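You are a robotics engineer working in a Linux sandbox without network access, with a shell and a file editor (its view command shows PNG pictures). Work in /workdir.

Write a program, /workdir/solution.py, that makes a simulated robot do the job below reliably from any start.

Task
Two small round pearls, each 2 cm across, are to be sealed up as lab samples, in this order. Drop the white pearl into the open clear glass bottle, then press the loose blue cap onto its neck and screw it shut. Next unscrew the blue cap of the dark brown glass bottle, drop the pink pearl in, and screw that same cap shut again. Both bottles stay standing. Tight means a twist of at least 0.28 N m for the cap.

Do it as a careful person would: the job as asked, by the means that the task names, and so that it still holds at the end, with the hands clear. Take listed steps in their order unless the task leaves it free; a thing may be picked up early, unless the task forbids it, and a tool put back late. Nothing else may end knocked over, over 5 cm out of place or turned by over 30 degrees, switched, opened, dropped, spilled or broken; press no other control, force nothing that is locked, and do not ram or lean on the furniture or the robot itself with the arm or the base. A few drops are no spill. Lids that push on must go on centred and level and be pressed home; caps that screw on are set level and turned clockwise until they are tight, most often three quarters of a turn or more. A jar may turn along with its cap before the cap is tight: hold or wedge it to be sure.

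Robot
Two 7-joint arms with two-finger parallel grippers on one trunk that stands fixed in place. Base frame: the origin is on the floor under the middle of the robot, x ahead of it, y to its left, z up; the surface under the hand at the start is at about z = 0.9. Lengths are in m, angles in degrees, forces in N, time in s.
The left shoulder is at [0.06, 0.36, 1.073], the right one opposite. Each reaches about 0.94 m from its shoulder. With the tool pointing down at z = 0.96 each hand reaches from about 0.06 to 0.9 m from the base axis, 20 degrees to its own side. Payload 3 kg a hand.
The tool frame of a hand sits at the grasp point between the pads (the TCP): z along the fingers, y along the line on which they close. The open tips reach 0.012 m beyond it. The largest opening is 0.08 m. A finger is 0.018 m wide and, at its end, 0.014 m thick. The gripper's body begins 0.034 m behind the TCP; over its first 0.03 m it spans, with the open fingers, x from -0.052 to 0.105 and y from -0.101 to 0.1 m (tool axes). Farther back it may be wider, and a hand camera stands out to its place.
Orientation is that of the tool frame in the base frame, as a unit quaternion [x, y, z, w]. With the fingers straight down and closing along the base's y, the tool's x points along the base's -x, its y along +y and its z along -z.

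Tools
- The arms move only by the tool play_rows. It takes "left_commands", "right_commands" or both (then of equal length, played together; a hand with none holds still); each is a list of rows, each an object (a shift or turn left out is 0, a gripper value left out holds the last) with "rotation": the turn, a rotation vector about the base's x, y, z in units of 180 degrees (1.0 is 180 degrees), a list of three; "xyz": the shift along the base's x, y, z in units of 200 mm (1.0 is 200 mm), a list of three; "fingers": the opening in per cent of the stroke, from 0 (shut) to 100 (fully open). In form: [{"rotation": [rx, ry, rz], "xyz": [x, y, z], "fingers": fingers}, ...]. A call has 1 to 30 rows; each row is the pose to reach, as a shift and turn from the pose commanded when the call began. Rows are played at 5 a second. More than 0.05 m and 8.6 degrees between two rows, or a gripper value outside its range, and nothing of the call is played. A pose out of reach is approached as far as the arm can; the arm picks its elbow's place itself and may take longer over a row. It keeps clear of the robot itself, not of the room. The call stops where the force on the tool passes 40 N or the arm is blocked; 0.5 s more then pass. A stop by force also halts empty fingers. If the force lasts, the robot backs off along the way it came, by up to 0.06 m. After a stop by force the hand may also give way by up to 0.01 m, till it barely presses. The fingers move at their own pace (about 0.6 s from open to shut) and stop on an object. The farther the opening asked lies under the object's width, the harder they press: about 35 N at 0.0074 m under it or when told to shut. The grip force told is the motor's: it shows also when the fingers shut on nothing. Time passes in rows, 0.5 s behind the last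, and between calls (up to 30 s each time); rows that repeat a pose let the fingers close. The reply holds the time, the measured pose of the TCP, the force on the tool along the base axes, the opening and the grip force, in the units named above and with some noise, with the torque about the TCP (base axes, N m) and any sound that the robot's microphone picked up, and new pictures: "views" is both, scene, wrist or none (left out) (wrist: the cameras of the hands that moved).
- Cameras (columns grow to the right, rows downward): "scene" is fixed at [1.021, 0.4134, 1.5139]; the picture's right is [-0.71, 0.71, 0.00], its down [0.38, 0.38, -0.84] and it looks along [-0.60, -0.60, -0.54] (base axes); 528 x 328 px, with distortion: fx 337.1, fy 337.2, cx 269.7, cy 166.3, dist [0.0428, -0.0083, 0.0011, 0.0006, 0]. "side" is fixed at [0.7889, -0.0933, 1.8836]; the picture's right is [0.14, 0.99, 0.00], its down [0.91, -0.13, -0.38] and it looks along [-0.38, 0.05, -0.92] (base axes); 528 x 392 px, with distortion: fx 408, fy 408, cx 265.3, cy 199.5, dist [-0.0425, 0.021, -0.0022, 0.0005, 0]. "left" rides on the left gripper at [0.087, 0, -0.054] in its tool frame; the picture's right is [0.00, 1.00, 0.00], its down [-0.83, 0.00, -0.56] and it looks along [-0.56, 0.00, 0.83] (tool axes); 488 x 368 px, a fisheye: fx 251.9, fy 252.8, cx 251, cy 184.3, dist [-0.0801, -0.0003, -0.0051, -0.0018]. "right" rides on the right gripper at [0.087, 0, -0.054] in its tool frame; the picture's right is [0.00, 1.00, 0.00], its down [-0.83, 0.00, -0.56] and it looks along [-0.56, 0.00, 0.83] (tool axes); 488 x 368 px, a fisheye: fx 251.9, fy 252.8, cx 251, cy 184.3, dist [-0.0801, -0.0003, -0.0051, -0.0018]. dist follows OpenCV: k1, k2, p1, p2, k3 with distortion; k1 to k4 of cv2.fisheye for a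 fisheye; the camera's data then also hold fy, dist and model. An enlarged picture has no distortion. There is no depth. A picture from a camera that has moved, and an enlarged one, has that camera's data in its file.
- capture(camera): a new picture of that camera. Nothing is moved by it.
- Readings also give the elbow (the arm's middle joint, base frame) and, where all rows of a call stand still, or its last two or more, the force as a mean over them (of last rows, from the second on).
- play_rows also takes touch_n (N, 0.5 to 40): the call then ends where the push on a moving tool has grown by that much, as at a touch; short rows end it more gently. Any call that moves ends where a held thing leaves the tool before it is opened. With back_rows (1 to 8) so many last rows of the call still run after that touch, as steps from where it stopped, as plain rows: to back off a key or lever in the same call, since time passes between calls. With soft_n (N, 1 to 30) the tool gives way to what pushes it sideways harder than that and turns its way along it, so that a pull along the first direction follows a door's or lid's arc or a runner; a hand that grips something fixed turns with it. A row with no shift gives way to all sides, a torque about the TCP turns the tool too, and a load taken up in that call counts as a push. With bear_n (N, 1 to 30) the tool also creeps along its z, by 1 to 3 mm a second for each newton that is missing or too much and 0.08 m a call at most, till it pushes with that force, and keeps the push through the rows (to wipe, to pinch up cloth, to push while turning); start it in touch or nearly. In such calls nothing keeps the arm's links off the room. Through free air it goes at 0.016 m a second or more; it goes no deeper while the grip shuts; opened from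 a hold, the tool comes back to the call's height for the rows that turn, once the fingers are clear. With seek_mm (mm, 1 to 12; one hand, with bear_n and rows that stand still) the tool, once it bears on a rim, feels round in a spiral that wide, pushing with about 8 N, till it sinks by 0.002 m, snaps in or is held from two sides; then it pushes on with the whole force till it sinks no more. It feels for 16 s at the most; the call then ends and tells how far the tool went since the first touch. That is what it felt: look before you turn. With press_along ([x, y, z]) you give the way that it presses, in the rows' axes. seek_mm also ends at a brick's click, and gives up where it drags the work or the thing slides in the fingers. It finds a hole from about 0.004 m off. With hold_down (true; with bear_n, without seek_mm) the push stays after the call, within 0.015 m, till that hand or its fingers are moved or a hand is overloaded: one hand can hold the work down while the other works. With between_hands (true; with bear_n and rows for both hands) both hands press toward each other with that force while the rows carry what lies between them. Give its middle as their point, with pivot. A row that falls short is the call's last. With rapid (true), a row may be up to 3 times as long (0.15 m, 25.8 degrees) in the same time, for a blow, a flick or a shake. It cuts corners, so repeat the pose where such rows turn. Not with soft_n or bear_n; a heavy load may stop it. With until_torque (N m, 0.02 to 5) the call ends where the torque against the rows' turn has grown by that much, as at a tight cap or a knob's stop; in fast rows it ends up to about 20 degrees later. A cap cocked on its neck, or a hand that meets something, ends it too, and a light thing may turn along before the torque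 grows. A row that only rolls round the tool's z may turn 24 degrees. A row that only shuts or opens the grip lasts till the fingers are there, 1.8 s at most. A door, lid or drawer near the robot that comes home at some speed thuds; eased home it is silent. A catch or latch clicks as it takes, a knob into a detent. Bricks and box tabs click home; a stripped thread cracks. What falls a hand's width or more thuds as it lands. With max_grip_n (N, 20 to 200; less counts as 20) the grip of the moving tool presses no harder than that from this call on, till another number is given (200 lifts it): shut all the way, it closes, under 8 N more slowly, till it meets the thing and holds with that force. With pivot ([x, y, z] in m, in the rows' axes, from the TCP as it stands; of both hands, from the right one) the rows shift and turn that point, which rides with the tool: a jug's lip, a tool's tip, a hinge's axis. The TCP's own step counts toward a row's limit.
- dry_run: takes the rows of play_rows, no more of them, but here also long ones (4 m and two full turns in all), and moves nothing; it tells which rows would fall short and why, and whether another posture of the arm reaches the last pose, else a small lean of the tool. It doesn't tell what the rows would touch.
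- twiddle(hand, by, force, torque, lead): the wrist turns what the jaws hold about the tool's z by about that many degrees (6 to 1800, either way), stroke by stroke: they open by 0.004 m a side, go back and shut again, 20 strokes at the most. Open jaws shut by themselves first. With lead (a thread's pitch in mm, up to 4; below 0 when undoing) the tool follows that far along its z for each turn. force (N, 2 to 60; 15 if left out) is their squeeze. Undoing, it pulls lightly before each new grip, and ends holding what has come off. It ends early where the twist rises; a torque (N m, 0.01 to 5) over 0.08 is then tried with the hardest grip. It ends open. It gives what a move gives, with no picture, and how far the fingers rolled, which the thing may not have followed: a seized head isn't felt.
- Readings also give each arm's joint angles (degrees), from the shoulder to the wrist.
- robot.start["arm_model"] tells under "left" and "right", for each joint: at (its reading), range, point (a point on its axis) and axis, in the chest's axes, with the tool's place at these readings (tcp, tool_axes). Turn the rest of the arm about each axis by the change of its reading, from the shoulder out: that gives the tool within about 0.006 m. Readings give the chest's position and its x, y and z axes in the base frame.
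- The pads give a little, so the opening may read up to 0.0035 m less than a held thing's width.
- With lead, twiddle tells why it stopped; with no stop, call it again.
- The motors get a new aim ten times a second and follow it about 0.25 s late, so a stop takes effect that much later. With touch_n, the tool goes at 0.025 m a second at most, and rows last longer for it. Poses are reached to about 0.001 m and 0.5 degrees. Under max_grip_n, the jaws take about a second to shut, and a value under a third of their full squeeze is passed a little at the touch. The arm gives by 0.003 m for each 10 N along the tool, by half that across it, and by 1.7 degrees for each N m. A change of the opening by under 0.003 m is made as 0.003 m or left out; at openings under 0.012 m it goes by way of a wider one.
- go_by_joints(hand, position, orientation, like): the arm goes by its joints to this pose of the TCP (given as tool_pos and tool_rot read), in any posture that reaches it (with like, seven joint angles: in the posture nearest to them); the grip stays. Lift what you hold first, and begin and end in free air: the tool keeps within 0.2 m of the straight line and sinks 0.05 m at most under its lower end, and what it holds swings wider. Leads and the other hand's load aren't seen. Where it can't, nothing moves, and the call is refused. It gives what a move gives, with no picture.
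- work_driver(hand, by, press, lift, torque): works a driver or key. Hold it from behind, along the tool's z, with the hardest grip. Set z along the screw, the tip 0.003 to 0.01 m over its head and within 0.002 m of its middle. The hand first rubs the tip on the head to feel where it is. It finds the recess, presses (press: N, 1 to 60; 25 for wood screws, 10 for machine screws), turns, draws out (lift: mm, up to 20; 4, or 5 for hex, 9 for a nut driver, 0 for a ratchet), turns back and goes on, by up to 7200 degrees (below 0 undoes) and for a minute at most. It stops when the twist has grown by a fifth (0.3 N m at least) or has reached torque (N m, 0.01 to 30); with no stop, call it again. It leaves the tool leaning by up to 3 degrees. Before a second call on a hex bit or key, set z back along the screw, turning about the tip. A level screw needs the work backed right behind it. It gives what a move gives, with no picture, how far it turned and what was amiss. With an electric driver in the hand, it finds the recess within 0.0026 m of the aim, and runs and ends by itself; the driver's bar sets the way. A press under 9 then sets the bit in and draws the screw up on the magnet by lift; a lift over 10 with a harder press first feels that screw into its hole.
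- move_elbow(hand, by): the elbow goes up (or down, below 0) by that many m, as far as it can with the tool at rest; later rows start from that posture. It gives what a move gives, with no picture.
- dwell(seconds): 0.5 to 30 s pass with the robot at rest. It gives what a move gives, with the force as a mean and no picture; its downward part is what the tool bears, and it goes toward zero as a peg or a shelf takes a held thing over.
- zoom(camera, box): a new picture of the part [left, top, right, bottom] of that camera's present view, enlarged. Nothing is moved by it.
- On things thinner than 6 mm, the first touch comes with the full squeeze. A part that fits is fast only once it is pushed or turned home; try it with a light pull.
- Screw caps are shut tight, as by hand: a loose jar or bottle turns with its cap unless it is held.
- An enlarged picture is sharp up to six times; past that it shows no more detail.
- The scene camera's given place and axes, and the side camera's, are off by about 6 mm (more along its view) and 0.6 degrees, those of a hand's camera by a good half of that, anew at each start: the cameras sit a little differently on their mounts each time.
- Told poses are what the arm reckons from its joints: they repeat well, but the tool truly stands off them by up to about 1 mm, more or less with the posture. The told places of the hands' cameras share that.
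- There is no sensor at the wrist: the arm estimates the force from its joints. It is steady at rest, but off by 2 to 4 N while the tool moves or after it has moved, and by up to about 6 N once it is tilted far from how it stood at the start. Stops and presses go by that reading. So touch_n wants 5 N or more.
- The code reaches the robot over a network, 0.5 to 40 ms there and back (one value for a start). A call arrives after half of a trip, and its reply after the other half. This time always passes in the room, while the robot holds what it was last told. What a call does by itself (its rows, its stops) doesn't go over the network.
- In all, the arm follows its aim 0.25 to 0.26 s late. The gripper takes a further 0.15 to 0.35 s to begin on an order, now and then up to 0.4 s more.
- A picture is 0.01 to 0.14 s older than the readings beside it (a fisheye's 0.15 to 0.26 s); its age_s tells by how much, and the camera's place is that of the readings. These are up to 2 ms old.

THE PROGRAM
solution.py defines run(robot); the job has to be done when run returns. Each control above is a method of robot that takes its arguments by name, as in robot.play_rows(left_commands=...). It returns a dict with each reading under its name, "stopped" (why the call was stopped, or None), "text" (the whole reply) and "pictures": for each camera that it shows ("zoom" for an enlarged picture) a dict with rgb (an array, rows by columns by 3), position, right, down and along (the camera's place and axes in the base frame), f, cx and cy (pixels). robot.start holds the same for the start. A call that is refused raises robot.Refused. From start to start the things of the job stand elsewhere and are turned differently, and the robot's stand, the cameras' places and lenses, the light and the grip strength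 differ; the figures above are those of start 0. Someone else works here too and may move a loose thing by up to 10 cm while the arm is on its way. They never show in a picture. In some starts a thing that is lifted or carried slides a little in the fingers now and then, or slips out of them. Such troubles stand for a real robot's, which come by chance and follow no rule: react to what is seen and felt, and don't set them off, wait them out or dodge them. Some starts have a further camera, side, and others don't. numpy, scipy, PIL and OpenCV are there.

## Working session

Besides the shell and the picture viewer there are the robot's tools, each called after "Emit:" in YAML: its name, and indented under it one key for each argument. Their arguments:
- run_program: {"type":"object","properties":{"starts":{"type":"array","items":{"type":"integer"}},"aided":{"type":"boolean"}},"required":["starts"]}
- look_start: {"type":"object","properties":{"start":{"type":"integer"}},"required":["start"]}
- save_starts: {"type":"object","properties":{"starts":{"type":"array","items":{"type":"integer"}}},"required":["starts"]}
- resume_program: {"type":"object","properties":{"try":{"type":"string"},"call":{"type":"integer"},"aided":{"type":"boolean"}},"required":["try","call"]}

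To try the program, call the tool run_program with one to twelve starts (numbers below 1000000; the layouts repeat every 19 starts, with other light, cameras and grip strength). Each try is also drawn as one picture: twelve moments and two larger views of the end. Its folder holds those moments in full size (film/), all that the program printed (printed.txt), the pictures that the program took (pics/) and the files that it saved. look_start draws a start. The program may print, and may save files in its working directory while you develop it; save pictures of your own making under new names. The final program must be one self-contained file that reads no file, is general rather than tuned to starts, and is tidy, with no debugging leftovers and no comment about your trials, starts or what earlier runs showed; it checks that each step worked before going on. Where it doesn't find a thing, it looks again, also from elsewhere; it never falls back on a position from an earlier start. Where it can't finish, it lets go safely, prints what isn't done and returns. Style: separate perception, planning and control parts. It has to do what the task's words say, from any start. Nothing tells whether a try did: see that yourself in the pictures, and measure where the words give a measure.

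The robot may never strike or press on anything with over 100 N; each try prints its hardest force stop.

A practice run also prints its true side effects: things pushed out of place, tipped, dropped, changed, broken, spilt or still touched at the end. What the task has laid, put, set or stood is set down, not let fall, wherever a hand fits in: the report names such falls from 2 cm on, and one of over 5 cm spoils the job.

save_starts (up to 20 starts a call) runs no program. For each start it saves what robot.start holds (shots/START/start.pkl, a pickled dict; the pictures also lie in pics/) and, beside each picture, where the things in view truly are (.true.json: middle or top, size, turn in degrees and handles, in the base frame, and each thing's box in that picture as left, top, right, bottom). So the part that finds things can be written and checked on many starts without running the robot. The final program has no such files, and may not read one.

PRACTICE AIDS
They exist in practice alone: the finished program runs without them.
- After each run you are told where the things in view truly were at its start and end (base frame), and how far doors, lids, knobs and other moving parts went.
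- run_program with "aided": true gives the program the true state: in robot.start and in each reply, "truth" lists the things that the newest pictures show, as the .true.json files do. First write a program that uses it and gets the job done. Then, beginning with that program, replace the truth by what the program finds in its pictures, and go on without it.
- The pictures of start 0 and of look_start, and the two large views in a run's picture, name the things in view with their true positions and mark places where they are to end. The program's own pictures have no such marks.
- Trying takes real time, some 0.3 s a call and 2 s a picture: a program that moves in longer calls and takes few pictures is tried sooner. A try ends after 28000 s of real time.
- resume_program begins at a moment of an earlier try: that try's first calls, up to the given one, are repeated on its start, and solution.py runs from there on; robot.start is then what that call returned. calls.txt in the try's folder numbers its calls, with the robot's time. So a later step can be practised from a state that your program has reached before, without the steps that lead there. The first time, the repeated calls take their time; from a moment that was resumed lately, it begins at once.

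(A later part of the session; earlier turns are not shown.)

```bash
cd /workdir && cat src/a_head.py src/c_planning.py
```

```text
"""Seal a white and a pink pearl in two screw-cap bottles, with a two-armed robot.

Perception  finds the things in the hand cameras' pictures and maps the free part of the table.
Planning    picks hand poses and arm postures that keep clear of everything on the table.
Control     moves a hand, grips, presses, turns and takes pictures.
The job     puts these together, checks each step and tries again after a mishap.

Lengths are in m, angles in degrees, forces in N and torques in N m, all in the base frame.
"""
from dataclasses import dataclass, field, replace
from functools import lru_cache
from itertools import chain, product

import cv2
import numpy as np
from scipy.optimize import least_squares
from scipy.spatial.distance import cdist
from scipy.spatial.transform import Rotation

TABLE = 0.9
BOTTLE_RADIUS = 0.035
BOTTLE_SHOULDER = TABLE + 0.1
BOTTLE_TOP = TABLE + 0.136
MOUTH_RADII = (0.0155, 0.0185)
CAP_RADIUS = 0.0233
CAP_HEIGHT = 0.0258
CAP_SHUT = TABLE + 0.129  # height of the middle of a cap that is screwed home
THREAD_PITCH = 0.0035
PEARL_RADIUS = 0.0111
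PEARL_HEIGHT = 0.0125

SIDES = ("left", "right")
UP = np.array([0.0, 0.0, 1.0])


class Mishap(Exception):
    """A step did not go as it should; the job may look again and retry it."""


def unit(v):
    v = np.asarray(v, float)
    return v / np.linalg.norm(v, axis=-1, keepdims=True)


def turn(axis, degrees):
    """Rotation matrix about a unit axis; a stack of them for an array of angles."""
    x, y, z = axis
    k = np.array([[0, -z, y], [z, 0, -x], [-y, x, 0]])
    a = np.radians(degrees)[..., None, None]
    return np.eye(3) + np.sin(a) * k + (1 - np.cos(a)) * (k @ k)


def apply(rot, v):
    return np.einsum("...ij,...j->...i", rot, v)


def at_height(xy, z):
    return np.array([xy[0], xy[1], z], float)


def apart(a, b):
    """Level distance between two places."""
    return float(np.hypot(a[0] - b[0], a[1] - b[1]))


def circle(radius, z=0.0, count=120):
    a = np.linspace(0, 2 * np.pi, count, endpoint=False)
    return np.c_[radius * np.cos(a), radius * np.sin(a), np.full(count, z)]


# ------------------------------------------------------------------------------------------------ planning

FULLY_OPEN = 0.08
OVER_BOTTLES = BOTTLE_TOP + 0.08  # TCP height at which a hand and its load pass over the bottles
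CLUTTER_TOP = TABLE + 0.03
EASY_REACH = 0.72  # level distance from a shoulder
BETWEEN_ARMS = np.array([0.61, 0.0])  # the place that both arms reach best
HOLD_HEIGHT = TABLE + 0.058
TWIST_HEIGHT = CAP_SHUT + 0.007
LOOKOUTS = ((0.5, 0.25, 180), (0.62, 0.1, 110), (0.62, 0.1, 250))  # ahead of a shoulder, inward of it, camera's side
TILT_RANGE = (-25, 55)  # of a hand that holds a cap on the table
CAP_IN_HAND = np.array([0, 0, 0.005])  # where a cap's middle is meant to be, in the tool frame
HALF_STROKE = 35  # a hand on the cap can turn this far either way without meeting the holding hand's camera


def angle_about(axis, a, b):
    sine = np.cross(a, b) @ axis
    cosine = (a * b).sum(-1) - (a @ axis) * (b @ axis)
    return np.degrees(np.arctan2(sine, cosine))


def two_turns(outer, inner, a, b):
    """Angles about two axes that take direction a to b: both solutions stacked, NaN where there is none."""
    a, b = np.broadcast_arrays(unit(a), unit(b))
    cos = outer @ inner
    normal = np.cross(outer, inner)
    alpha = (b @ outer - cos * (a @ inner)) / (1 - cos ** 2)
    beta = (a @ inner - cos * (b @ outer)) / (1 - cos ** 2)
    rest = (1 - alpha ** 2 - beta ** 2 - 2 * alpha * beta * cos) / (normal @ normal)
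    gamma = np.sqrt(np.where(rest >= 0, rest, np.nan))[:, None]
    flat = alpha[:, None] * outer + beta[:, None] * inner
    between = np.concatenate([flat + gamma * normal, flat - gamma * normal])
    return angle_about(outer, between, np.tile(b, (2, 1))), angle_about(inner, np.tile(a, (2, 1)), between)


def spaced(a, b, step):
    """Evenly spaced values from a to b, at most `step` apart in each coordinate."""
    return np.linspace(a, b, int(np.ceil(np.abs(np.subtract(b, a)).max() / step)) + 1)


def pointing(azimuth, tilt=0):
    """Tool axes with the camera out toward `azimuth` and the fingers down, or tilted up that way (90 is level)."""
    return turn(UP, azimuth + 180) @ turn((0, 1, 0), 180 + tilt)


def azimuth_of(direction):
    return np.degrees(np.arctan2(direction[1], direction[0]))


class Arm:
    """Kinematics of one arm, and balls that cover its links."""

    def __init__(self, start, side):
        model = start["arm_model"][side]
        axes, origin = np.array(start["chest axes"], float), np.array(start["chest position"], float)
        self.side = side
        self.at = np.array(model["at"], float)
        self.low, self.high = np.array(model["range"], float).T
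        self.point = origin + np.array(model["point"]) @ axes
        self.axis = unit(np.array(model["axis"]) @ axes)
        self.tcp = origin + np.array(model["tcp"]) @ axes
        self.rot = Rotation.from_matrix((np.array(model["tool_axes"]) @ axes).T).as_matrix()
        self.shoulder = self.point[0]
        self.link, self.centres, self.radii = self._cover()
        parked = self.postures(self.shoulder + (0.42, 0.1 * self.shoulder[1], 0.25), pointing(180))
        self.rest = parked[np.abs(parked[:, [0, 2, 4]]).sum(1).argmin()]

    def _cover(self):
        shoulder, bend, elbow, wrist = self.point[[0, 2, 3, 4]]
        fore = self.axis[4] * np.sign(self.axis[4] @ (wrist - elbow))
        out, z = self.axis[5] * np.sign(self.axis[0] @ UP), self.rot[:, 2]
        rods = [(2, shoulder, 0.25 * shoulder + 0.75 * bend, 0.06),
                (2, 0.25 * shoulder + 0.75 * bend, elbow, 0.065),
                (3, elbow - 0.055 * self.axis[3], elbow + 0.055 * self.axis[3], 0.06),
                (3, elbow, wrist - 0.3 * fore, 0.065),
                (4, wrist - 0.3 * fore, wrist - 0.22 * fore, 0.058),
                (4, wrist - 0.2 * fore + 0.03 * out, wrist - 0.1 * fore + 0.08 * out, 0.045),
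                (4, wrist - 0.1 * fore + 0.085 * out, wrist + 0.085 * out, 0.042),
                (4, wrist + 0.075 * out, wrist + 0.04 * out, 0.058),
                (5, wrist + 0.02 * out, wrist - 0.005 * out, 0.055),
                (5, wrist, self.tcp - 0.21 * z, 0.05),
                (5, self.tcp - 0.25 * z, self.tcp - 0.14 * z, 0.047)]
        balls = [(link, centre, radius) for link, a, b, radius in rods for centre in spaced(a, b, 0.6 * radius)]
        return map(np.array, zip(*balls))

    def links(self, q):
        """Turn and shift of each link from where the model has it, for an array of postures."""
        q = np.atleast_2d(q)
        rot, shift = np.tile(np.eye(3), (len(q), 1, 1)), np.zeros((len(q), 3))
        rots, shifts = [], []
        for k in range(7):
            step = turn(self.axis[k], q[:, k] - self.at[k])
            shift = shift + apply(rot, self.point[k] - step @ self.point[k])
            rot = rot @ step
            rots.append(rot)
            shifts.append(shift)
        return np.stack(rots, 1), np.stack(shifts, 1)

    def tool(self, q):
        rots, shifts = self.links(q)
        return rots[:, 6] @ self.tcp + shifts[:, 6], rots[:, 6] @ self.rot

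    def body(self, q):
        rots, shifts = self.links(q)
        return apply(rots[:, self.link], self.centres) + shifts[:, self.link]

    def slack(self, q, swing=0):
        """Degrees to the nearest joint limit or to a straight elbow, with the last joint swinging either way."""
        play = np.minimum(q - self.low, self.high - q)
        play[..., 6] -= swing
        return np.minimum(play.min(-1), q[..., 3] - 27)

    def postures(self, pos, rot):
        """The postures that reach a pose, one set for every few degrees of the last joint."""
        shoulder, elbow, wrist, flange = self.point[[0, 3, 4, 6]]
        axis = self.axis
        d7 = np.arange(self.low[6], self.high[6], 2.0) - self.at[6]
        whole = rot @ self.rot.T
        r6 = whole @ turn(axis[6], -d7)
        moved = pos + whole @ (flange - self.tcp) + r6 @ (wrist - flange)
        upper, lower = np.linalg.norm(shoulder - elbow), np.linalg.norm(wrist - elbow)
        cos = (upper ** 2 + lower ** 2 - ((moved - shoulder) ** 2).sum(1)) / (2 * upper * lower)
        d7, r6, moved, cos = (values[np.abs(cos) < 1] for values in (d7, r6, moved, cos))
        folded = angle_about(axis[3], wrist - elbow, shoulder - elbow)
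        d4 = folded - np.sign(folded) * np.degrees(np.arccos(cos))
        r4 = turn(axis[3], d4)
        from_forearm = apply(r4.swapaxes(1, 2), shoulder - elbow) + elbow - wrist
        d5, d6 = two_turns(axis[4], axis[5], apply(r6.swapaxes(1, 2), shoulder - moved), from_forearm)
        r3 = np.tile(r6, (2, 1, 1)) @ (np.tile(r4, (2, 1, 1)) @ turn(axis[4], d5) @ turn(axis[5], d6)).swapaxes(1, 2)
        d1, d2 = two_turns(axis[0], axis[1], axis[2], r3 @ axis[2])
        rest = (turn(axis[0], d1) @ turn(axis[1], d2)).swapaxes(1, 2) @ np.tile(r3, (2, 1, 1))
        d3 = angle_about(axis[2], axis[1], rest @ axis[1])
        q = self.at + np.c_[d1, d2, d3, np.tile(d4, 4), np.tile(d5, 2), np.tile(d6, 2), np.tile(d7, 4)]
        q = (q - self.low) % 360 + self.low
        return q[self.slack(q) > 0]


def hand_boxes(opening):
    """Boxes (low and high corner, in tool axes) that cover a hand: four for the body, four for the fingers."""
    body = [((-0.022, -0.103, -0.07), (0.022, 0.103, -0.035)),
            ((-0.036, -0.103, -0.142), (0.036, 0.103, -0.07)),
            ((-0.052, -0.017, -0.086), (-0.022, 0.017, -0.045)),
            ((0.036, -0.013, -0.095), (0.111, 0.013, -0.05))]
    fingers = [((-0.009, way * opening / 2, back), (0.009, way * (opening / 2 + thick), back + 0.024))
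               for way in (-1, 1) for back, thick in ((-0.012, 0.016), (-0.036, 0.026))]
    return np.sort(np.array(body + fingers), axis=1)


@lru_cache
def hand_points(opening):
    """Points on the surface of the hand's body, and of its fingers."""
    groups = []
    for low, high in hand_boxes(opening):
        points = np.array(list(product(*(spaced(a, b, 0.015) for a, b in zip(low, high)))))
        groups.append(points[(np.isclose(points, low) | np.isclose(points, high)).any(1)])
    return np.vstack(groups[:4]), np.vstack(groups[4:])


def corner_gap(across, up):
    """Distance from an upright column, given the distances from its side and from its top."""
    return np.hypot(np.maximum(across, 0), np.maximum(up, 0)) + np.minimum(np.maximum(across, up), 0)


def distance_from(mask):
    return cv2.distanceTransform((~mask).astype(np.uint8), cv2.DIST_L2, 5) * WORK_AREA.step


@dataclass
class Room:
    """What one arm has to keep clear of."""
    from_clutter: np.ndarray  # level distance, over the work area
    columns: list  # (place, radius, top) of the known things
    other: Arm
    other_posture: np.ndarray
    failed_ways: list  # others are preferred to these, so that a retry doesn't meet the same trouble

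    def gaps(self, points, radius):
        """Least distances of each set of balls from the table, the things on it, the other arm and its hand."""
        z = points[..., 2]
        things = corner_gap(WORK_AREA.read(self.from_clutter, points) - 0.003, z - CLUTTER_TOP)
        for place, size, top in self.columns:
            across = np.linalg.norm(points[..., :2] - place[:2], axis=-1) - size
            things = np.minimum(things, corner_gap(across, z - top) - 0.003)
        balls = cdist(points.reshape(-1, 3), self.other.body(self.other_posture)[0]) - self.other.radii
        arm = balls.min(1).reshape(z.shape) - 0.015
        hand = np.full(z.shape, np.inf)
        near = arm < 0.2
        pos, rot = (part[0] for part in self.other.tool(self.other_posture))
        local, boxes = ((points[near] - pos) @ rot)[:, None], hand_boxes(FULLY_OPEN)
        outside = np.maximum(np.maximum(boxes[:, 0] - local, local - boxes[:, 1]), 0)
        hand[near] = np.linalg.norm(outside, axis=-1).min(1) - 0.001
        return np.stack([(gap - radius).min(-1) for gap in (z - TABLE, things, arm, hand)], -1)

    def hand_gaps(self, pos, rot, opening):
        """Gaps of the hand's body and fingers at each of some poses."""
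        return np.concatenate([self.gaps(pos[:, None] + points @ rot.swapaxes(-1, -2), margin)
                               for points, margin in zip(hand_points(opening), (0.003, 0))], -1)

    def arm_gaps(self, arm, q):
        return self.gaps(arm.body(q), arm.radii + 0.005)


@dataclass(eq=False)
class Thing:
    name: str
    look: Look
    width: float
    dark_glass: bool = None  # bottles only
    on_table: bool = True  # it belongs to the things that should show on the table
    place: np.ndarray = None  # where it was last seen there
    axis: np.ndarray = field(default_factory=UP.copy)  # and how it lay

    @property
    def is_bottle(self):
        return self.dark_glass is not None

    @property
    def is_upright(self):
        return self.axis[2] > 0.5

    @property
    def centre(self):
        return at_height(self.place, self.look.height_at(self.axis))

    def note(self, seen):
        self.look, self.place, self.axis = seen.look, seen.place, seen.look.axis(seen, self.axis)

    def lies_like(self, other):
        return apart(self.place, other.place) < 0.012 and self.axis @ other.axis > np.cos(np.radians(15))

    def columns(self):
        if self.is_bottle:
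            return [(self.place, BOTTLE_RADIUS, BOTTLE_SHOULDER + 0.005), (self.place, CAP_RADIUS, BOTTLE_TOP + 0.011)]
        return [(self.place, self.width / 2, 2 * self.centre[2] - TABLE)]


@dataclass
class Grasp:
    """How a cap sits between the fingers, in the tool frame."""
    centre: np.ndarray
    axis: np.ndarray

    @property
    def tilt(self):
        """The hand's tilt at which the cap is upright."""
        return np.degrees(np.arctan2(self.axis[0], -self.axis[2]))


@dataclass
class Table:
    """What is known of the table: the things of the job, and level distances from all else and from its edge."""
    things: list
    from_clutter: np.ndarray
    from_edge: np.ndarray
    failed_ways: list = field(default_factory=list)

    def lying_about(self, but=None):
        return [thing for thing in self.things if thing.on_table and thing.place is not None and thing is not but]

    def supposing(self, thing, place):
        """The table as it would be with a thing upright at another place, or taken away (None)."""
        return replace(self, things=[replace(t, place=place, axis=UP) if t is thing else t for t in self.things])

    def named(self, name):
        return next(thing for thing in self.things if thing.name == name)

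    def is_taken(self, place, but):
        """Whether a bottle other than this thing is known to stand at a place."""
        return any(thing.is_bottle and apart(thing.place, place) < BOTTLE_RADIUS for thing in self.lying_about(but))

    def columns(self, but=None):
        return [column for thing in self.lying_about(but) for column in thing.columns()]

    def chart(self, views):
        """Map the clutter: all that covers the table top and isn't one of the things, or hidden behind them."""
        bare, top = map_table(views)
        hidden = [hidden_by(view, self.columns()) for view in views]
        bare |= np.all(hidden, 0) | np.any(hidden, 0) & (self.from_clutter > 0)
        self.from_clutter, self.from_edge = distance_from(top & ~bare), distance_from(~top)

    def room(self, other, other_posture, but=None):
        return Room(self.from_clutter, self.columns(but), other, other_posture, self.failed_ways)

    def from_things(self, but=None):
        return np.min([np.linalg.norm(WORK_AREA.xy - thing.place, axis=-1) - thing.width / 2
                       for thing in self.lying_about(but)], 0)

    def free_spots(self, thing, near):
        """Places with bare table round them for this thing, the roomiest and nearest to `near` first."""
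        room = np.min([self.from_clutter, self.from_edge, self.from_things(but=thing) - 0.03], 0)
        xy, room = WORK_AREA.xy[::15, ::15].reshape(-1, 2), room[::15, ::15].ravel()
        cost = np.linalg.norm(xy - near[:2], axis=1) - 3 * np.minimum(room, 0.1)
        return [xy[k] for k in np.argsort(cost) if room[k] > thing.width / 2 + 0.025]


def crowding(gaps):
    """A cost that grows as gaps shrink below three centimetres, and is endless where one closes."""
    cost = 2 * np.maximum(1 - gaps / 0.03, 0) ** 2 + 4 * np.maximum(1 - gaps / 0.006, 0) ** 2
    return np.where(gaps > 0, cost, np.inf).sum(-1)


@dataclass
class Way:
    """A hand's approach at one orientation: from the first stop, in free air, straight on through the others."""
    arm: Arm
    rot: np.ndarray
    stops: np.ndarray
    opening: float
    cost: float = 0.0
    swing: float = 0.0  # the hand is to turn this far either way at the last stop
    postures: np.ndarray = None

    def shifted(self, offset):
        return replace(self, stops=self.stops + at_height(offset, 0))

    def is_like(self, other):
        return (self.arm is other.arm and np.linalg.norm(self.stops[-1] - other.stops[-1]) < 0.02
                and np.abs(self.rot - other.rot).max() < 0.4)


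def posture_chains(way):
    """Each posture at the way's first stop, with those that the arm passes from there by the least joint motion."""
    path = np.vstack([way.stops[:1]] + [spaced(a, b, 0.06)[1:] for a, b in zip(way.stops, way.stops[1:])])
    passed = []
    for pos in path:
        postures = way.arm.postures(pos, way.rot)
        if not len(postures):
            return np.empty((0, len(path), 7))
        passed.append(postures[cdist(passed[-1], postures).argmin(1)] if passed else postures)
    chains = np.stack(passed, 1)
    return chains[np.abs(np.diff(chains, axis=1)).max((1, 2)) < 25]


def rated(way, room, limit=np.inf):
    """The way with its best postures and its full cost. None if it can't be gone, or only above the limit."""
    arm, chains = way.arm, posture_chains(way)
    slack = arm.slack(chains, way.swing).min(1)
    strain = np.abs(chains[:, 0] - arm.rest) @ [1, 1, 1, 0.3, 0.6, 0.3, 0.2] / 100
    costs = way.cost + 3 * sum(map(way.is_like, room.failed_ways))
    costs = costs + np.where(slack > 4, strain + 3 * np.maximum(1 - slack / 25, 0) ** 2, np.inf)
    if not (costs < limit).any():
        return None
    path = np.vstack([spaced(a, b, 0.03) for a, b in zip(way.stops, way.stops[1:])])
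    swings = turn(UP, spaced(-way.swing, way.swing, 20)) @ way.rot
    costs += crowding(np.minimum(room.hand_gaps(path, way.rot, way.opening).min(0),
                                 room.hand_gaps(way.stops[-1:], swings, way.opening).min(0)))
    best = [k for k in np.argsort(costs)[:60:2] if costs[k] < limit]
    if not best:
        return None
    gaps = room.arm_gaps(arm, chains[best].reshape(-1, 7)).reshape(len(best), chains.shape[1], -1)
    costs = costs[best] + crowding(gaps.min(1))
    return replace(way, cost=costs.min(), postures=chains[best[costs.argmin()]]) if costs.min() < limit else None


def cheapest(ways, room, count=1):
    """Up to `count` ways that can be gone, the cheapest first."""
    found = []
    for way in sorted(ways, key=lambda w: w.cost):
        limit = found[-1].cost if len(found) == count else np.inf
        if way.cost < limit and (way := rated(way, room, limit)):
            found = sorted(found + [way], key=lambda w: w.cost)[:count]
    return found


def from_above(arm, rot, stops, opening, cost=0.0, swing=0.0, height=OVER_BOTTLES):
    """Ways down through these stops: from straight above them, and from nearer to the shoulder."""
    top = at_height(stops[0], height)
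    inward = unit((arm.shoulder - top) * (1, 1, 0))
    return [Way(arm, rot, np.array([top + pull * inward, *stops]), opening, cost + 20 * pull, swing)
            for pull in (0, 0.04)]


def fingers_over(point, azimuth, tilt, lift):
    """The pose that has the middle of the pads' lowest corner region on a point, and the tips `lift` under it."""
    rot = pointing(azimuth, tilt)
    lean = np.radians(tilt)
    across = -0.011 * np.sin(lean)
    lowest = 0.012 * np.cos(lean) + 0.009 * abs(np.sin(lean))
    along = (lowest - lift + across * np.sin(lean)) / np.cos(lean)
    return point - rot @ (across, 0, along), rot


def pearl_ways(arm, centre, opening, pause):
    """Ways that bring the pads' ends to a pearl's middle, upright or, to reach farther, leaning."""
    ways = []
    for azimuth, tilt in product(range(0, 360, 15), (0, 15, -15, 30, 45)):
        pos, rot = fingers_over(centre, azimuth, tilt, 0.004)
        ways += from_above(arm, rot, [pos + pause * UP, pos], opening, cost=abs(tilt) / 12)
    return ways


def cap_ways(arm, centre, rot, in_hand=CAP_IN_HAND, cost=0.0):
    pos = centre - rot @ in_hand
    return from_above(arm, rot, [pos + 0.055 * UP, pos], 0.066, cost)


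def pick_ways(arm, thing):
    """Ways to take a pearl or a cap from the table; a fallen cap so that the hand can then tilt it toward upright."""
    if thing.look is not LOOSE_CAP:
        return pearl_ways(arm, thing.centre, 0.04, pause=0.04)
    if abs(thing.axis[2]) < 0.5:
        options = product((azimuth_of(thing.axis), azimuth_of(-thing.axis)), range(TILT_RANGE[0], 50, 10))
    else:
        options = product(range(0, 360, 15), [0] if thing.is_upright else [TILT_RANGE[0], TILT_RANGE[0] + 10])
    ways = []
    for rot in (pointing(*option) for option in options):
        tilt = Grasp(CAP_IN_HAND, thing.axis @ rot).tilt
        lean_left = abs(tilt - np.clip(tilt, *TILT_RANGE))
        ways += cap_ways(arm, thing.centre, rot, cost=max(lean_left - 25, 0) / 2)
    return ways


def put_ways(arm, thing, spot, grasp):
    """Ways to set a pearl or a cap on the table; the cap as near to upright as the hand can tilt."""
    if thing.look is not LOOSE_CAP:
        return pearl_ways(arm, at_height(spot, thing.look.height), 0.04, pause=0.04)
    ways = []
    for azimuth, lean in product(range(0, 360, 15), (0, np.clip(grasp.tilt, -20, 20))):
        rot = pointing(azimuth, np.clip(grasp.tilt - lean, *TILT_RANGE))
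        centre = at_height(spot, LOOSE_CAP.height_at(rot @ grasp.axis))
        ways += cap_ways(arm, centre, rot, grasp.centre, cost=abs(lean))
    return ways


def drop_ways(arm, place):
    """Ways that bring a pearl just over a bottle's mouth."""
    return pearl_ways(arm, at_height(place, BOTTLE_TOP + 0.009), 0.03, pause=0.016)


def peek_ways(arm, place, camera):
    """Ways that have the camera, which is at this point of the tool frame, straight over a bottle's mouth."""
    ways = []
    for azimuth, tilt in product(range(0, 360, 30), (0, 15)):
        rot = pointing(azimuth, -tilt)
        pos = at_height(place - (rot @ camera)[:2], OVER_BOTTLES)
        ways.append(Way(arm, rot, np.array([pos, pos + 0.001 * UP]), FULLY_OPEN, tilt / 15))
    return ways


def lookout_way(arm, ahead, inward, azimuth):
    pos = arm.shoulder + (ahead, -inward * np.sign(arm.shoulder[1]), 0.17)
    return Way(arm, pointing(azimuth), np.array([pos, pos + 0.001 * UP]), FULLY_OPEN)


def calibration_ways(arm, place):
    """Ways to look at a bottle's top from two heights with the hand turned far either way: over it or short of it."""
    inward = unit(arm.shoulder[:2] - place)
    options = [(0, azimuth, swing, cost) for azimuth in range(0, 360, 30) for swing, cost in ((90, 0), (60, 1))]
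    options += [(short, azimuth_of(inward), 90, 30 * short) for short in (0.05, 0.1, 0.15)]
    ways = []
    for short, azimuth, swing, cost in options:
        stops = [at_height(place + short * inward, BOTTLE_TOP + z) for z in (0.09, 0.04)]
        ways += from_above(arm, pointing(azimuth), stops, FULLY_OPEN, cost, swing, BOTTLE_TOP + 0.1)
    return ways


def hold_ways(arm, place):
    """Ways that lower a level hand behind a bottle and then take it round the body."""
    ways = []
    for azimuth, (back, cost) in product(range(-135, 136, 5), ((0.035, 0), (0.015, 1))):
        rot = pointing(azimuth, 86)
        ahead = unit(rot[:, 2] * (1, 1, 0))
        pos = at_height(place, HOLD_HEIGHT) - 0.004 * ahead
        behind = pos - back * ahead
        stops = [at_height(behind, BOTTLE_TOP + 0.11), at_height(behind, BOTTLE_TOP + 0.03), behind, pos]
        ways.append(Way(arm, rot, np.array(stops), FULLY_OPEN, cost))
    return ways


def twist_ways(arm, place, hold_rot):
    """Ways down onto a held bottle's cap, with the camera away from the holding hand."""
    stops = [at_height(place, TWIST_HEIGHT + z) for z in (0.03, 0)]
    return from_above(arm, pointing(azimuth_of(hold_rot[:, 2])), stops, 0.06, swing=HALF_STROKE)


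def carry_ways(arm, place, spot):
    """Ways that take a bottle by its top and carry it, barely lifted, to another spot."""
    stops = [at_height(place, CAP_SHUT + 0.037), at_height(place, CAP_SHUT), at_height(spot, CAP_SHUT)]
    return [way for azimuth in range(0, 360, 15) for way in from_above(arm, pointing(azimuth), stops, 0.066)]


def work_cost(table, hold, worker, bottle):
    """What it costs the other arm to work a held bottle's top and to fetch a loose cap; endless if it can't."""
    tasks = [(twist_ways(worker, bottle.place, hold.rot), bottle)]
    tasks += [(pick_ways(worker, thing), thing) for thing in table.lying_about() if thing.look is LOOSE_CAP]
    cost = 0
    for ways, thing in tasks:
        found = cheapest(ways, table.room(hold.arm, hold.postures[-1], thing))
        if not found:
            return np.inf
        cost += found[0].cost
    return cost


def plan_hold(table, holder, worker, bottle):
    """The best way for one arm to hold a bottle while the other works; None if there is none."""
    choices = []
    for way in cheapest(hold_ways(holder, bottle.place), table.room(worker, worker.rest, bottle), count=30):
        if (work := work_cost(table, way, worker, bottle)) < np.inf:
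            choices.append(replace(way, cost=way.cost + work))
        if len(choices) == 4:
            break
    return min(choices, key=lambda w: w.cost, default=None)


def best_hold(table, arms, bottle):
    """The better of the two arms' holds; None if neither has one."""
    ways = [plan_hold(table, *pair, bottle) for pair in (arms, arms[::-1])]
    return min(filter(None, ways), key=lambda w: w.cost, default=None)


def spots_for(table, arm, thing, near):
    """Free spots within an arm's easy reach; of two that are as roomy, first the one more toward the other arm."""
    spots = table.free_spots(thing, (near[:2] + BETWEEN_ARMS) / 2)
    return [spot for spot in spots if apart(spot, arm.shoulder) < EASY_REACH][:100]


def handy_spots(spots, table, arms, bottle, cap):
    """Those of the spots from which the cap can be fetched while this bottle is held."""
    holds = [(plan_hold(table.supposing(cap, None), *pair, bottle), pair[1]) for pair in (arms, arms[::-1])]
    for spot in spots:
        after = table.supposing(cap, spot)
        if any(hold and work_cost(after, hold, worker, bottle) < np.inf
               and rated(hold, after.room(worker, worker.rest, bottle)) for hold, worker in holds):
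            yield spot


def plan_carry(table, arms, bottle, cap):
    """A way to carry a bottle, over bare table, to a spot nearby where it can be held and worked."""
    clear = np.min([table.from_clutter, table.from_edge, table.from_things(but=bottle)], 0)
    spots = [spot for spot in table.free_spots(bottle, (bottle.place + BETWEEN_ARMS) / 2)
             if apart(spot, bottle.place) > 0.04 and WORK_AREA.read(
                 clear, spaced(bottle.place, spot, 0.01)[3:]).min() > BOTTLE_RADIUS + 0.012]
    for scene in (table, table.supposing(cap, None)):  # if need be, the cap is moved out of the way afterwards
        choices = []
        for spot in spots[:20]:
            after = scene.supposing(bottle, spot)
            carries = [way for arm, other in (arms, arms[::-1])
                       for way in cheapest(carry_ways(arm, bottle.place, spot), table.room(other, other.rest, bottle))]
            if carries and (hold := best_hold(after, arms, after.named(bottle.name))):
                choices += [replace(way, cost=way.cost + hold.cost + 20 * apart(spot, bottle.place)) for way in carries]
            if len(choices) >= 6:
                break
        if choices:
            return min(choices, key=lambda w: w.cost)
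    return None


def route(arm, room, start, goal, opening):
    """Postures that take the arm from start to goal by its joints, clear of the room. None if none is found."""
    def raised(q, degrees):
        return q - np.array([0, degrees, 0, 0, 0, 0, 0])

    def gaps(q):
        return np.c_[room.hand_gaps(*arm.tool(q), opening), room.arm_gaps(arm, q)].min(0)

    middle = (start + goal) / 2
    detours = [[]]
    for degrees in (8, 16, 30):
        detours += [[raised(middle, degrees)], [raised(start, degrees), raised(goal, degrees)]]
    detours += [[arm.rest], [raised(start, 20), arm.rest, raised(goal, 20)]]
    scatter = np.random.default_rng(0).normal(size=(200, 7)) * np.linspace(8, 30, 200)[:, None]
    detours += [[via] for via in raised(middle, 10) + scatter if arm.slack(via) > 3]

    wanted = np.minimum(gaps(np.array([start, goal])) - 0.003, 0.03)
    best, least_lack = None, 0.02
    for detour in detours:
        legs = list(zip([start] + detour, detour + [goal]))
        path = np.vstack([spaced(a, b, 4) for a, b in legs])
        left = gaps(path)
        lack = (wanted - left).max()
        if lack < least_lack and (left > np.minimum(wanted, 0.005)).all() and arm.slack(path[1:]).min() > 0:
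            best, least_lack = legs, lack
        if least_lack <= 0:
            break
    return best and [a + (b - a) * t for a, b in best
                     for t in spaced(0, 1, 60 / max(60, np.abs(b - a)[:6].max()))[1:]]
```

```bash
cd /workdir && cat src/b_perception.py src/d_control.py
```

```text
# ---------------------------------------------------------------------------------------------- perception

class Grid:
    """Square cells on a level plane; rows run along x and columns along y."""

    def __init__(self, low, high, step):
        self.low, self.step = np.array(low, float), step
        self.xy = np.stack(np.meshgrid(*(np.arange(a, b, step) for a, b in zip(low, high)), indexing="ij"), -1)

    def points(self, z):
        return np.dstack([self.xy, np.full(self.xy.shape[:2], z)])

    def near(self, place, radius):
        return np.linalg.norm(self.xy - place[:2], axis=-1) < radius

    def read(self, values, points):
        """The values of the cells that these points lie over."""
        index = np.rint((points[..., :2] - self.low) / self.step).astype(int)
        index = np.clip(index, 0, np.array(values.shape) - 1)
        return values[index[..., 0], index[..., 1]]


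WORK_AREA = Grid((0.3, -0.8), (1.1, 0.8), 0.002)


class View:
    """A hand camera's picture (fisheye or enlarged), placed with the correction for that camera's mount."""

    def __init__(self, picture, mount):
        self.picture = picture
        self.rgb = np.asarray(picture["rgb"], np.float32)
        told = np.array([picture[axis] for axis in ("right", "down", "along")], float)
        self.origin = np.asarray(picture["position"], float) + mount[:3] @ told
        self.axes = Rotation.from_rotvec(mount[3:]).as_matrix() @ told

    def project(self, points):
        x, y, z = np.moveaxis((points - self.origin) @ self.axes.T, -1, 0)
        p = self.picture
        if p.get("model") == "fisheye":
            radius = np.hypot(x, y) + 1e-9
            angle = np.minimum(np.arctan2(radius, z), np.pi / 2)
            scale = angle * (1 + sum(k * angle ** (2 * i + 2) for i, k in enumerate(p["dist"]))) / radius
        else:
            scale = 1 / np.maximum(z, 1e-6)
        return np.stack([p["cx"] + p["f"] * scale * x, p["cy"] + p.get("fy", p["f"]) * scale * y], -1)

    def shows(self, points):
        uv = self.project(points)
        ahead = unit(points - self.origin) @ self.axes[2] > np.cos(np.radians(65))
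        return ahead & ((uv > 0) & (uv < np.array(self.rgb.shape[1::-1]) - 1)).all(-1)

    def colours(self, points):
        """The colours seen at an array (rows by columns) of points."""
        return sample(self.rgb, self.project(points))

    def on_level(self, point, z):
        """Where the line of sight through a point meets a height."""
        return self.origin + (point - self.origin) * (z - self.origin[2]) / (point[2] - self.origin[2])

    def pixel_size(self, point):
        return np.linalg.norm(point - self.origin) / self.picture["f"]


def sample(image, uv):
    return cv2.remap(image, uv.astype(np.float32), None, cv2.INTER_LINEAR, borderMode=cv2.BORDER_REPLICATE)


def blur(image, sigma):
    return cv2.GaussianBlur(image.astype(np.float32), (0, 0), sigma)


def around(image, radius):
    """For each pixel, the values on a circle round it (along the first axis)."""
    shifts = [np.float32([[1, 0, -y], [0, 1, -x]]) for x, y, _ in circle(radius, count=24)]
    return np.array([cv2.warpAffine(image, shift, image.shape[::-1], borderMode=cv2.BORDER_REPLICATE)
                     for shift in shifts])


def tone(rgb):
    return np.log(np.asarray(rgb, np.float32) + 8)


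def hue(tones):
    """Blue over green and red over green; shade changes neither."""
    return tones[..., [2, 0]] - tones[..., [1]]


def is_wood(rgb):
    blue, red = np.moveaxis(hue(tone(rgb)), -1, 0)
    return (blue < -0.12) & (blue > -0.5) & (red > 0.03) & (red < 0.3) & (rgb[..., 1] > 80)


def is_blue(rgb):
    blue, red = np.moveaxis(hue(tone(rgb)), -1, 0)
    return (blue > 0.28) & (red < -0.05) & (rgb[..., 2] - rgb[..., 0] > 30)


@dataclass
class Sighting:
    """The pose of a thing whose outline was fitted in a view."""
    view: View
    look: "Look"
    centre: np.ndarray  # by its direction and apparent size
    rot: np.ndarray
    share: float  # of the outline that matches the picture

    @property
    def rise(self):
        """How far it seems to be above the height at which it belongs."""
        return self.centre[2] - self.look.height_at(self.rot[:, 2])

    @property
    def place(self):
        """Where it is if it is at that height, or plainly sits loose above it; this is more exact than `centre`."""
        is_loose = self.rise > 0.6 * self.look.loose_rise and np.linalg.norm(self.centre - self.view.origin) < 0.3
        return self.view.on_level(self.centre, self.centre[2] - self.rise + is_loose * self.look.loose_rise)[:2]

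    def rings(self, radii, z=0.0):
        """The colours along circles about the thing's axis."""
        return self.view.colours(self.centre + np.array([circle(radius, z) for radius in radii]) @ self.rot.T)


class Look:
    """How a round thing shows in pictures.

    height     of its middle when it is upright
    size       radius of a ball that holds it
    outlines   convex point sets about its middle, each with the sign of `contrast` inside its outline
    likeness   rates each cell of a top-down picture, drawn at `height`, as the thing's middle
    contrast   a grey picture with an edge along the outlines
    """
    poses = [(np.eye(3), None)]  # how it may lie, each with the axis about which that is free
    loose_rise = 0.0  # how much higher it is where it sits loose
    roughness = 0.0005  # how far its edge may stray from the outlines
    ceilings = (np.inf,)  # a fit is tried with each; it begins by ignoring the edges above that value of `contrast`

    def height_at(self, axis):
        return self.height

    def confirms(self, seen):
        """Whether a sighting has the right colours."""
        return True

    def axis(self, seen, before):
        """The direction from the thing's foot to its top, given what it was taken to be before."""
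        return UP


class CapLook(Look):
    """A blue cylinder on a bottle. Its side, which mirrors the table, can be much less blue than its top."""
    height, size, loose_rise, ceilings = CAP_SHUT, 0.027, 0.0042, (np.inf, 22)
    outlines = [(np.vstack([circle(CAP_RADIUS, z) for z in (-CAP_HEIGHT / 2, CAP_HEIGHT / 2)]), 1)]
    least_likeness, least_edge, least_share = 0.2, 7, 0.6

    def likeness(self, flat, step):
        blue = is_blue(flat)
        return blur(blue, 0.014 / step) - blur(blue, 0.035 / step)

    def contrast(self, rgb):
        return rgb[..., 2] - rgb[..., :2].mean(-1)

    def confirms(self, seen):
        return is_blue(seen.rings([0.3 * CAP_RADIUS, 0.6 * CAP_RADIUS])).mean() > 0.6


class LooseCapLook(CapLook):
    """A blue cylinder on the table, on either end or on its side."""
    height, loose_rise = TABLE + CAP_HEIGHT / 2, 0.0
    poses = Look.poses + [(turn(UP, yaw) @ turn((0, 1, 0), 90), UP) for yaw in range(0, 180, 30)]

    def height_at(self, axis):
        return TABLE + abs(axis[2]) * CAP_HEIGHT / 2 + np.hypot(*axis[:2]) * CAP_RADIUS

    def axis(self, seen, before):
        """The end that faces the camera is the opening if it shows a light rim round a dark inside."""
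        line = seen.rot[:, 2]
        facing = line @ unit(seen.view.origin - seen.centre)
        if abs(facing) < 0.3:
            return line if line @ before > 0 else -line
        end = np.sign(facing)
        light = tone(seen.rings(CAP_RADIUS * np.array([0.75, 0.8, 0.9, 0.93, 0.96]), end * CAP_HEIGHT / 2))[..., 2]
        hollow = np.median(light[2:].max(0) - light[:2].mean(0)) > 0.15
        return line * (-end if hollow else end)


class MouthLook(Look):
    """The rim of an open glass bottle: a dark ring."""
    height, size = BOTTLE_TOP, 0.022
    outlines = [(circle(MOUTH_RADII[0]), 1), (circle(MOUTH_RADII[1]), -1)]
    least_likeness, least_edge, least_share = 0.4, 0.1, 0.5

    def likeness(self, flat, step):
        light = self.contrast(flat)
        inside, rim, outside = (around(light, (np.mean(MOUTH_RADII) + off) / step) for off in (-0.005, 0, 0.005))
        return np.clip((np.minimum(inside, outside) - rim) / 0.12, -0.4, 1).mean(0)

    def contrast(self, rgb):
        return tone(rgb[..., :2].mean(-1))


class PearlLook(Look):
    """A small, flat, rounded thing of one pale tint, with bare wood round it."""
    height, size, roughness = TABLE + PEARL_HEIGHT / 2, 0.012, 0.0009
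    outlines = [(np.vstack([circle(PEARL_RADIUS * np.cos(a), PEARL_HEIGHT / 2 * np.sin(a), 48)
                            for a in np.linspace(-1.2, 1.2, 13)]), 1)]
    least_likeness, least_edge, least_share = 0.15, 0.04, 0.7

    def __init__(self, tint, least_light):
        self.tint, self.least_light = np.array(tint), least_light  # its hue and its green tone, less those of the wood

    def likeness(self, flat, step):
        wood = cv2.medianBlur(flat.astype(np.uint8), 2 * int(0.03 / step) + 1)
        change = tone(blur(flat, 0.001 / step)) - tone(wood)
        match = np.exp(-((hue(change) - self.tint) ** 2).sum(-1) / 0.1 ** 2) * (change[..., 1] > -0.2)
        other = np.linalg.norm(hue(change), axis=-1) > 0.1
        return blur(match, 0.004 / step) - 2 * np.maximum(blur(other, 0.016 / step) - 0.2, 0)

    def contrast(self, rgb):
        return tone(rgb) @ np.float32([-0.5, -0.5, 1])

    def confirms(self, seen):
        inside = seen.rings(PEARL_RADIUS * np.array([0.2, 0.4, 0.6])).reshape(-1, 3)
        around = seen.rings(PEARL_RADIUS * np.array([1.4, 1.8])).reshape(-1, 3)
        bare = is_wood(around)
        if bare.mean() < 0.6:
            return False
        change = np.median(tone(inside), 0) - np.median(tone(around[bare]), 0)
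        return np.linalg.norm(hue(change) - self.tint) < 0.09 and change[1] > self.least_light


class BottledPearlLook(Look):
    """A pearl on a bottle's floor, seen through the mouth: reflections there are as light, but of a warmer hue."""
    height, size, roughness = PearlLook.height + 0.005, PearlLook.size, 0.0012
    outlines = PearlLook.outlines
    least_likeness, least_edge, least_share = 0.85, 0.01, 0.7

    def likeness(self, flat, step):
        cool = blur(self.contrast(flat), 0.6)
        inside, outside = (around(cool, part * PEARL_RADIUS / step) for part in (0.8, 1.15))
        return blur(np.clip((inside - outside) / 0.02, -0.4, 1).mean(0), 1.0)

    def contrast(self, rgb):
        return tone(rgb) @ np.float32([-1, 0.5, 0.5])


WHITE_PEARL = PearlLook((0.2, -0.13), 0.03)
PINK_PEARL = PearlLook((0.27, 0.05), -0.2)
BOTTLED_PEARL = BottledPearlLook()
LOOSE_CAP = LooseCapLook()
CAPPED_BOTTLE = CapLook()
OPEN_BOTTLE = MouthLook()


def likely_places(views, look, grid=WORK_AREA, count=5):
    """The places most like the thing, best first; each with the views that show it there, the clearest first."""
    points = grid.points(look.height)
    maps = np.array([np.maximum(look.likeness(view.colours(points), grid.step), 0) * view.shows(points)
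                     for view in views])
    total = maps.sum(0) * (maps.max(0) > look.least_likeness)
    found = []
    while len(found) < count and total.any():
        i, j = np.unravel_index(total.argmax(), total.shape)
        clearest = [views[k] for k in np.argsort(-maps[:, i, j]) if maps[k, i, j] > look.least_likeness]
        found.append((points[i, j], clearest))
        total[grid.near(points[i, j], 1.5 * look.size)] = 0
    return found


def edge_points(view, look, grey, centre, rot, reach):
    """Follow the expected outlines and find the strongest edge within `reach` pixels across each piece of them.

    Gives the model points, the outward normals in the picture, and the edges' offsets along these normals.
    """
    normals = circle(1, count=72)[:, :2]
    offsets = np.arange(-reach - 1, reach + 2)
    pieces = []
    for shape, sign in look.outlines:
        model = shape[(view.project(centre + shape @ rot.T) @ normals.T).argmax(0)]
        uv = view.project(centre + model @ rot.T)
        profile = sign * sample(grey, uv[:, None] + offsets[:, None] * normals[:, None])
        drop = np.maximum(profile[:, :-2] - profile[:, 2:], 0)
        top = drop.argmax(1)[:, None]
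        weight = drop ** 4 * (np.abs(np.arange(drop.shape[1]) - top) <= 2) + 1e-12
        edge = (uv * normals).sum(1) + weight @ offsets[1:-1] / weight.sum(1)
        clear = (drop.max(1) > look.least_edge) & view.shows(centre + model @ rot.T)
        pieces.append((model[clear], normals[clear], edge[clear]))
    return [np.concatenate(part) for part in zip(*pieces)]


def fit_outline(view, look, centre, rot, hinge=None, ceiling=np.inf):
    """Fit a thing's middle, and its turn about `hinge` if one is given. None if too little of the outline matches."""
    grey = blur(look.contrast(view.rgb), 1.0)
    pixel = view.pixel_size(centre)
    whole = 72 * len(look.outlines)

    def pose(p):
        return centre + p[:3] / 1000, rot if hinge is None else turn(hinge, p[3]) @ rot

    def misfit(p):
        middle, axes = pose(p)
        return np.r_[(view.project(middle + model @ axes.T) * normals).sum(1) - edges, 0.01 * p]

    p = np.zeros(4)
    for part, most in ((0.3, ceiling), (0.15, ceiling), (0.06, np.inf), (0.03, np.inf)):
        reach = max(3, int(max(part * look.size, look.roughness) / pixel))
        model, normals, edges = edge_points(view, look, np.minimum(grey, most), *pose(p), reach)
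        if len(edges) < whole * look.least_share:
            return None
        p = least_squares(misfit, p, loss="cauchy", f_scale=reach / 4).x
    share = np.sum(np.abs(misfit(p)[:len(edges)]) < max(1.2, look.roughness / pixel)) / whole
    return Sighting(view, look, *pose(p), share) if share >= look.least_share else None


def measure(view, look, expected, within):
    """Sight a thing in an enlarged view. None if it isn't near `expected`."""
    span = within + 0.04
    grid = Grid(expected[:2] - span, expected[:2] + span, 0.001)
    most_rise = 0.008 + 0.06 * (view.origin[2] - look.height)
    for place, _ in likely_places([view], look, grid, count=3):
        if apart(place, expected) < within:
            fits = [fit_outline(view, look, view.on_level(place, look.height_at(rot[:, 2])), rot, hinge, ceiling)
                    for (rot, hinge), ceiling in product(look.poses, look.ceilings)]
            if fits := [seen for seen in fits if seen and abs(seen.rise) < most_rise and look.confirms(seen)]:
                return max(fits, key=lambda seen: seen.share - 0.3 * abs(seen.rise) / most_rise)
    return None


def is_dark_glass(view, place):
    """Whether the wall of the bottle at this place is dark where it faces the camera."""
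    wall = np.array([circle(0.9 * BOTTLE_RADIUS, z) for z in np.linspace(TABLE + 0.03, BOTTLE_SHOULDER, 6)])
    facing = wall[0, :, :2] @ (view.origin - place)[:2] > 0
    colours = view.colours(at_height(place, 0) + wall[:, facing])
    return np.mean(colours[..., 1] < 70) > 0.35


def calibrate(sightings):
    """The shift and turn of a hand camera's mount, from one thing of known height measured from several poses.

    The thing's place and a small error of its apparent size are fitted along. None if the sightings don't agree.
    """
    height = sightings[0].look.height
    rays = [seen.view.axes @ (seen.centre - seen.view.origin) for seen in sightings]

    def misfit(p):
        errors = []
        for seen, ray in zip(sightings, rays):
            camera = View(seen.view.picture, p[:6])
            error = camera.axes @ (at_height(p[7:], height) - camera.origin) - ray * (1 + p[6])
            along = unit(ray) * (error @ unit(ray))
            errors.append((error - along) / 0.0003 + along / 0.0007)
        return np.r_[np.ravel(errors), p[:3] / 0.004, p[3:6] / np.radians(0.4), p[6] / 0.005]

    fit = least_squares(misfit, np.r_[np.zeros(7), sightings[0].centre[:2]], x_scale=0.001)
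    return fit.x[:6] if np.abs(fit.fun).max() < 5 else None


def hidden_by(view, columns):
    """A mask over the work area: where upright columns (place, radius, top) hide the table in a view."""
    hidden = np.zeros(WORK_AREA.xy.shape[:2], bool)
    for place, radius, top in columns:
        stretch = (top - TABLE) / (view.origin[2] - top)
        shadow = stretch * (place - view.origin[:2])
        along = np.clip((WORK_AREA.xy - place) @ shadow / (shadow @ shadow + 1e-9), 0, 1)
        across = np.linalg.norm(WORK_AREA.xy - place - along[..., None] * shadow, axis=-1)
        hidden |= across < radius * (1 + along * stretch) + 0.015
    return hidden


def map_table(views):
    """Masks over the work area: the bare table top, and the table top with all that lies on it."""
    points = WORK_AREA.points(TABLE)
    bare = np.zeros(points.shape[:2], bool)
    for view in views:
        flat = blur(view.colours(points), 1.0)
        wooden = view.shows(points) & is_wood(flat)
        if wooden.any():
            change = tone(flat) - np.median(tone(flat[wooden]), 0)
            spotty = np.abs(tone(flat) - tone(cv2.medianBlur(flat.astype(np.uint8), 21))).max(-1) > 0.09
            bare |= wooden & ~spotty & (np.linalg.norm(hue(change), axis=-1) < 0.12) & (change[..., 1] > -0.45)
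    bare = cv2.morphologyEx(bare.astype(np.uint8), cv2.MORPH_OPEN, np.ones((7, 7), np.uint8))
    top = np.zeros_like(bare)
    regions = cv2.findContours(bare, cv2.RETR_EXTERNAL, cv2.CHAIN_APPROX_SIMPLE)[0]
    if regions:
        cv2.fillConvexPoly(top, cv2.convexHull(max(regions, key=cv2.contourArea)), 1)
    return bare > 0, cv2.erode(top, np.ones((13, 13), np.uint8)) > 0


# ------------------------------------------------------------------------------------------------- control

GENTLE_GRIP, FIRM_GRIP, FULL_GRIP = 20, 30, 200


class Hand:
    """One arm's gripper and camera."""

    def __init__(self, robot, side, readings):
        self.robot, self.side, self.readings = robot, side, readings
        self.arm = Arm(robot.start, side)
        self.mount = np.zeros(6)
        self.load = None  # the loose thing that it carries
        self.grasp = None  # how that sits between the fingers, if it is a cap
        self.way_out = []  # places that lead back to free air, the last one first
        self._steady = False
        self._lens = robot.start["pictures"][side]
        self._lens_axes = {axis: self._lens[axis] @ self.rot for axis in ("right", "down", "along")}
        self.camera = (self._lens["position"] - self.pos) @ self.rot  # in the tool frame

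    def _reading(self, name):
        return np.array(self.readings[f"{self.side}_{name}"], float)

    pos = property(lambda self: self._reading("tool_pos"))
    rot = property(lambda self: Rotation.from_quat(self._reading("tool_rot")).as_matrix())
    joints = property(lambda self: self._reading("joint angles"))
    width = property(lambda self: float(self._reading("width")))
    torque = property(lambda self: self._reading("ft_torque") @ UP)

    def is_at(self, posture):
        pos, rot = self.arm.tool(posture)
        return (np.linalg.norm(self.pos - pos) < 0.005 and np.abs(self.rot - rot).max() < 0.03
                and np.abs(self.joints - posture).max() < 20)

    def _call(self, control, may_stop=False, **arguments):
        """Make a call and keep its readings. Tells whether it was stopped, which is a mishap unless expected."""
        try:
            reply = control(**arguments)
        except self.robot.Refused as refusal:
            raise Mishap(f"the {self.side} arm refused a move: {refusal}") from refusal
        self.readings.update(reply)
        self._steady = False
        if self.load is not None and self.width < self.load.width - 0.008:
            lost, self.load = self.load, None
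            raise Mishap(f"the {lost.name} slipped out of the {self.side} hand")
        if reply["stopped"] and not may_stop:
            raise Mishap(f"the {self.side} hand was stopped: {reply['stopped']}")
        return bool(reply["stopped"])

    def _play(self, rows, **options):
        return self._call(self.robot.play_rows, **{f"{self.side}_commands": rows}, **options)

    def step(self, shift=(0, 0, 0), spin=(0, 0, 0), pace=(0.03, 8), **options):
        """Shift, and turn by a rotation vector, at most at this pace (m and degrees) a row."""
        shift, spin = np.array(shift, float), np.array(spin, float)
        count = int(np.clip(np.ceil(max(np.linalg.norm(shift) / pace[0], np.linalg.norm(spin) / pace[1])), 1, 30))
        return self._play([{"xyz": (shift * k / count / 0.2).tolist(), "rotation": (spin * k / count / 180).tolist()}
                           for k in range(1, count + 1)], **options)

    def move(self, pos, rot=None, **options):
        spin = np.zeros(3) if rot is None else Rotation.from_matrix(rot @ self.rot.T).as_rotvec(degrees=True)
        return self.step(pos - self.pos, spin, **options)

    def screw(self, angle, **options):
        """Turn counter-clockwise, as seen from above, and follow a cap's thread."""
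        return self.step(THREAD_PITCH * angle / 360 * UP, angle * UP, **options)

    def settle(self, pos, rot=None, within=0.0012):
        """Correct the small error that a move leaves."""
        for _ in range(4):
            if np.linalg.norm(pos - self.pos) < within:
                return
            self.move(pos, rot)
        if np.linalg.norm(pos - self.pos) > within + 0.002:
            raise Mishap(f"the {self.side} hand did not reach its place")

    def advance(self, pos, rot, guarded=False, within=0.0015):
        """Go on along an approach and keep the way back. A guarded move is slow and stops at a touch."""
        self.way_out.append(self.pos)
        self.move(pos, rot, **({"pace": (0.005, 4), "touch_n": 10} if guarded else {}))
        self.settle(pos, rot, within)

    def back_out(self):
        while self.way_out:
            self.move(self.way_out[-1], pace=(0.02, 8))
            self.way_out.pop()

    def travel(self, postures):
        for q in postures:
            pos, rot = self.arm.tool(q)
            self._call(self.robot.go_by_joints, hand=self.side, position=pos[0].tolist(),
                       orientation=Rotation.from_matrix(rot[0]).as_quat().tolist(), like=q.tolist())

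    def open(self, width):
        self.load = None
        if abs(self.width - width) > 0.002:
            self._play([{"fingers": 100 * width / FULLY_OPEN}] * 2)

    def grip(self, width, force):
        """Shut the fingers, which must meet something of this width."""
        self._play([{"fingers": 0}] * 3, max_grip_n=force)
        if not -0.005 < self.width - width < 0.0035:
            raise Mishap(f"the {self.side} hand shut to {self.width:.4f} m, not on a thing {width:.4f} m wide")

    def press(self, force, **options):
        """Creep along the fingers until they push with this force."""
        self._play([{"xyz": [0, 0, 0]}] * 12, may_stop=True, bear_n=force, **options)

    def pause(self):
        """Wait till the readings are steady and the camera has caught up with the last move."""
        if not self._steady:
            self._call(self.robot.dwell, seconds=0.5)
        self._steady = True

    def wide_view(self):
        self.pause()
        return View(self.robot.capture(camera=self.side)["pictures"][self.side], self.mount)

    def close_view(self, point, radius):
        """An enlarged view of the ball round a point."""
        self.pause()
        lens = {**self._lens, **{name: self.rot @ axis for name, axis in self._lens_axes.items()},
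                "position": self.pos + self.rot @ self.camera}
        view = View(lens, self.mount)
        size = np.array(view.rgb.shape[1::-1])
        half = np.clip(np.arcsin(min(radius / np.linalg.norm(point - view.origin), 1)) * lens["f"], 40, 150)
        middle = np.clip(view.project(point), half, size - half)
        box = np.r_[middle - half, middle + half].astype(int).tolist()
        return View(self.robot.zoom(camera=self.side, box=box)["pictures"]["zoom"], self.mount)
```

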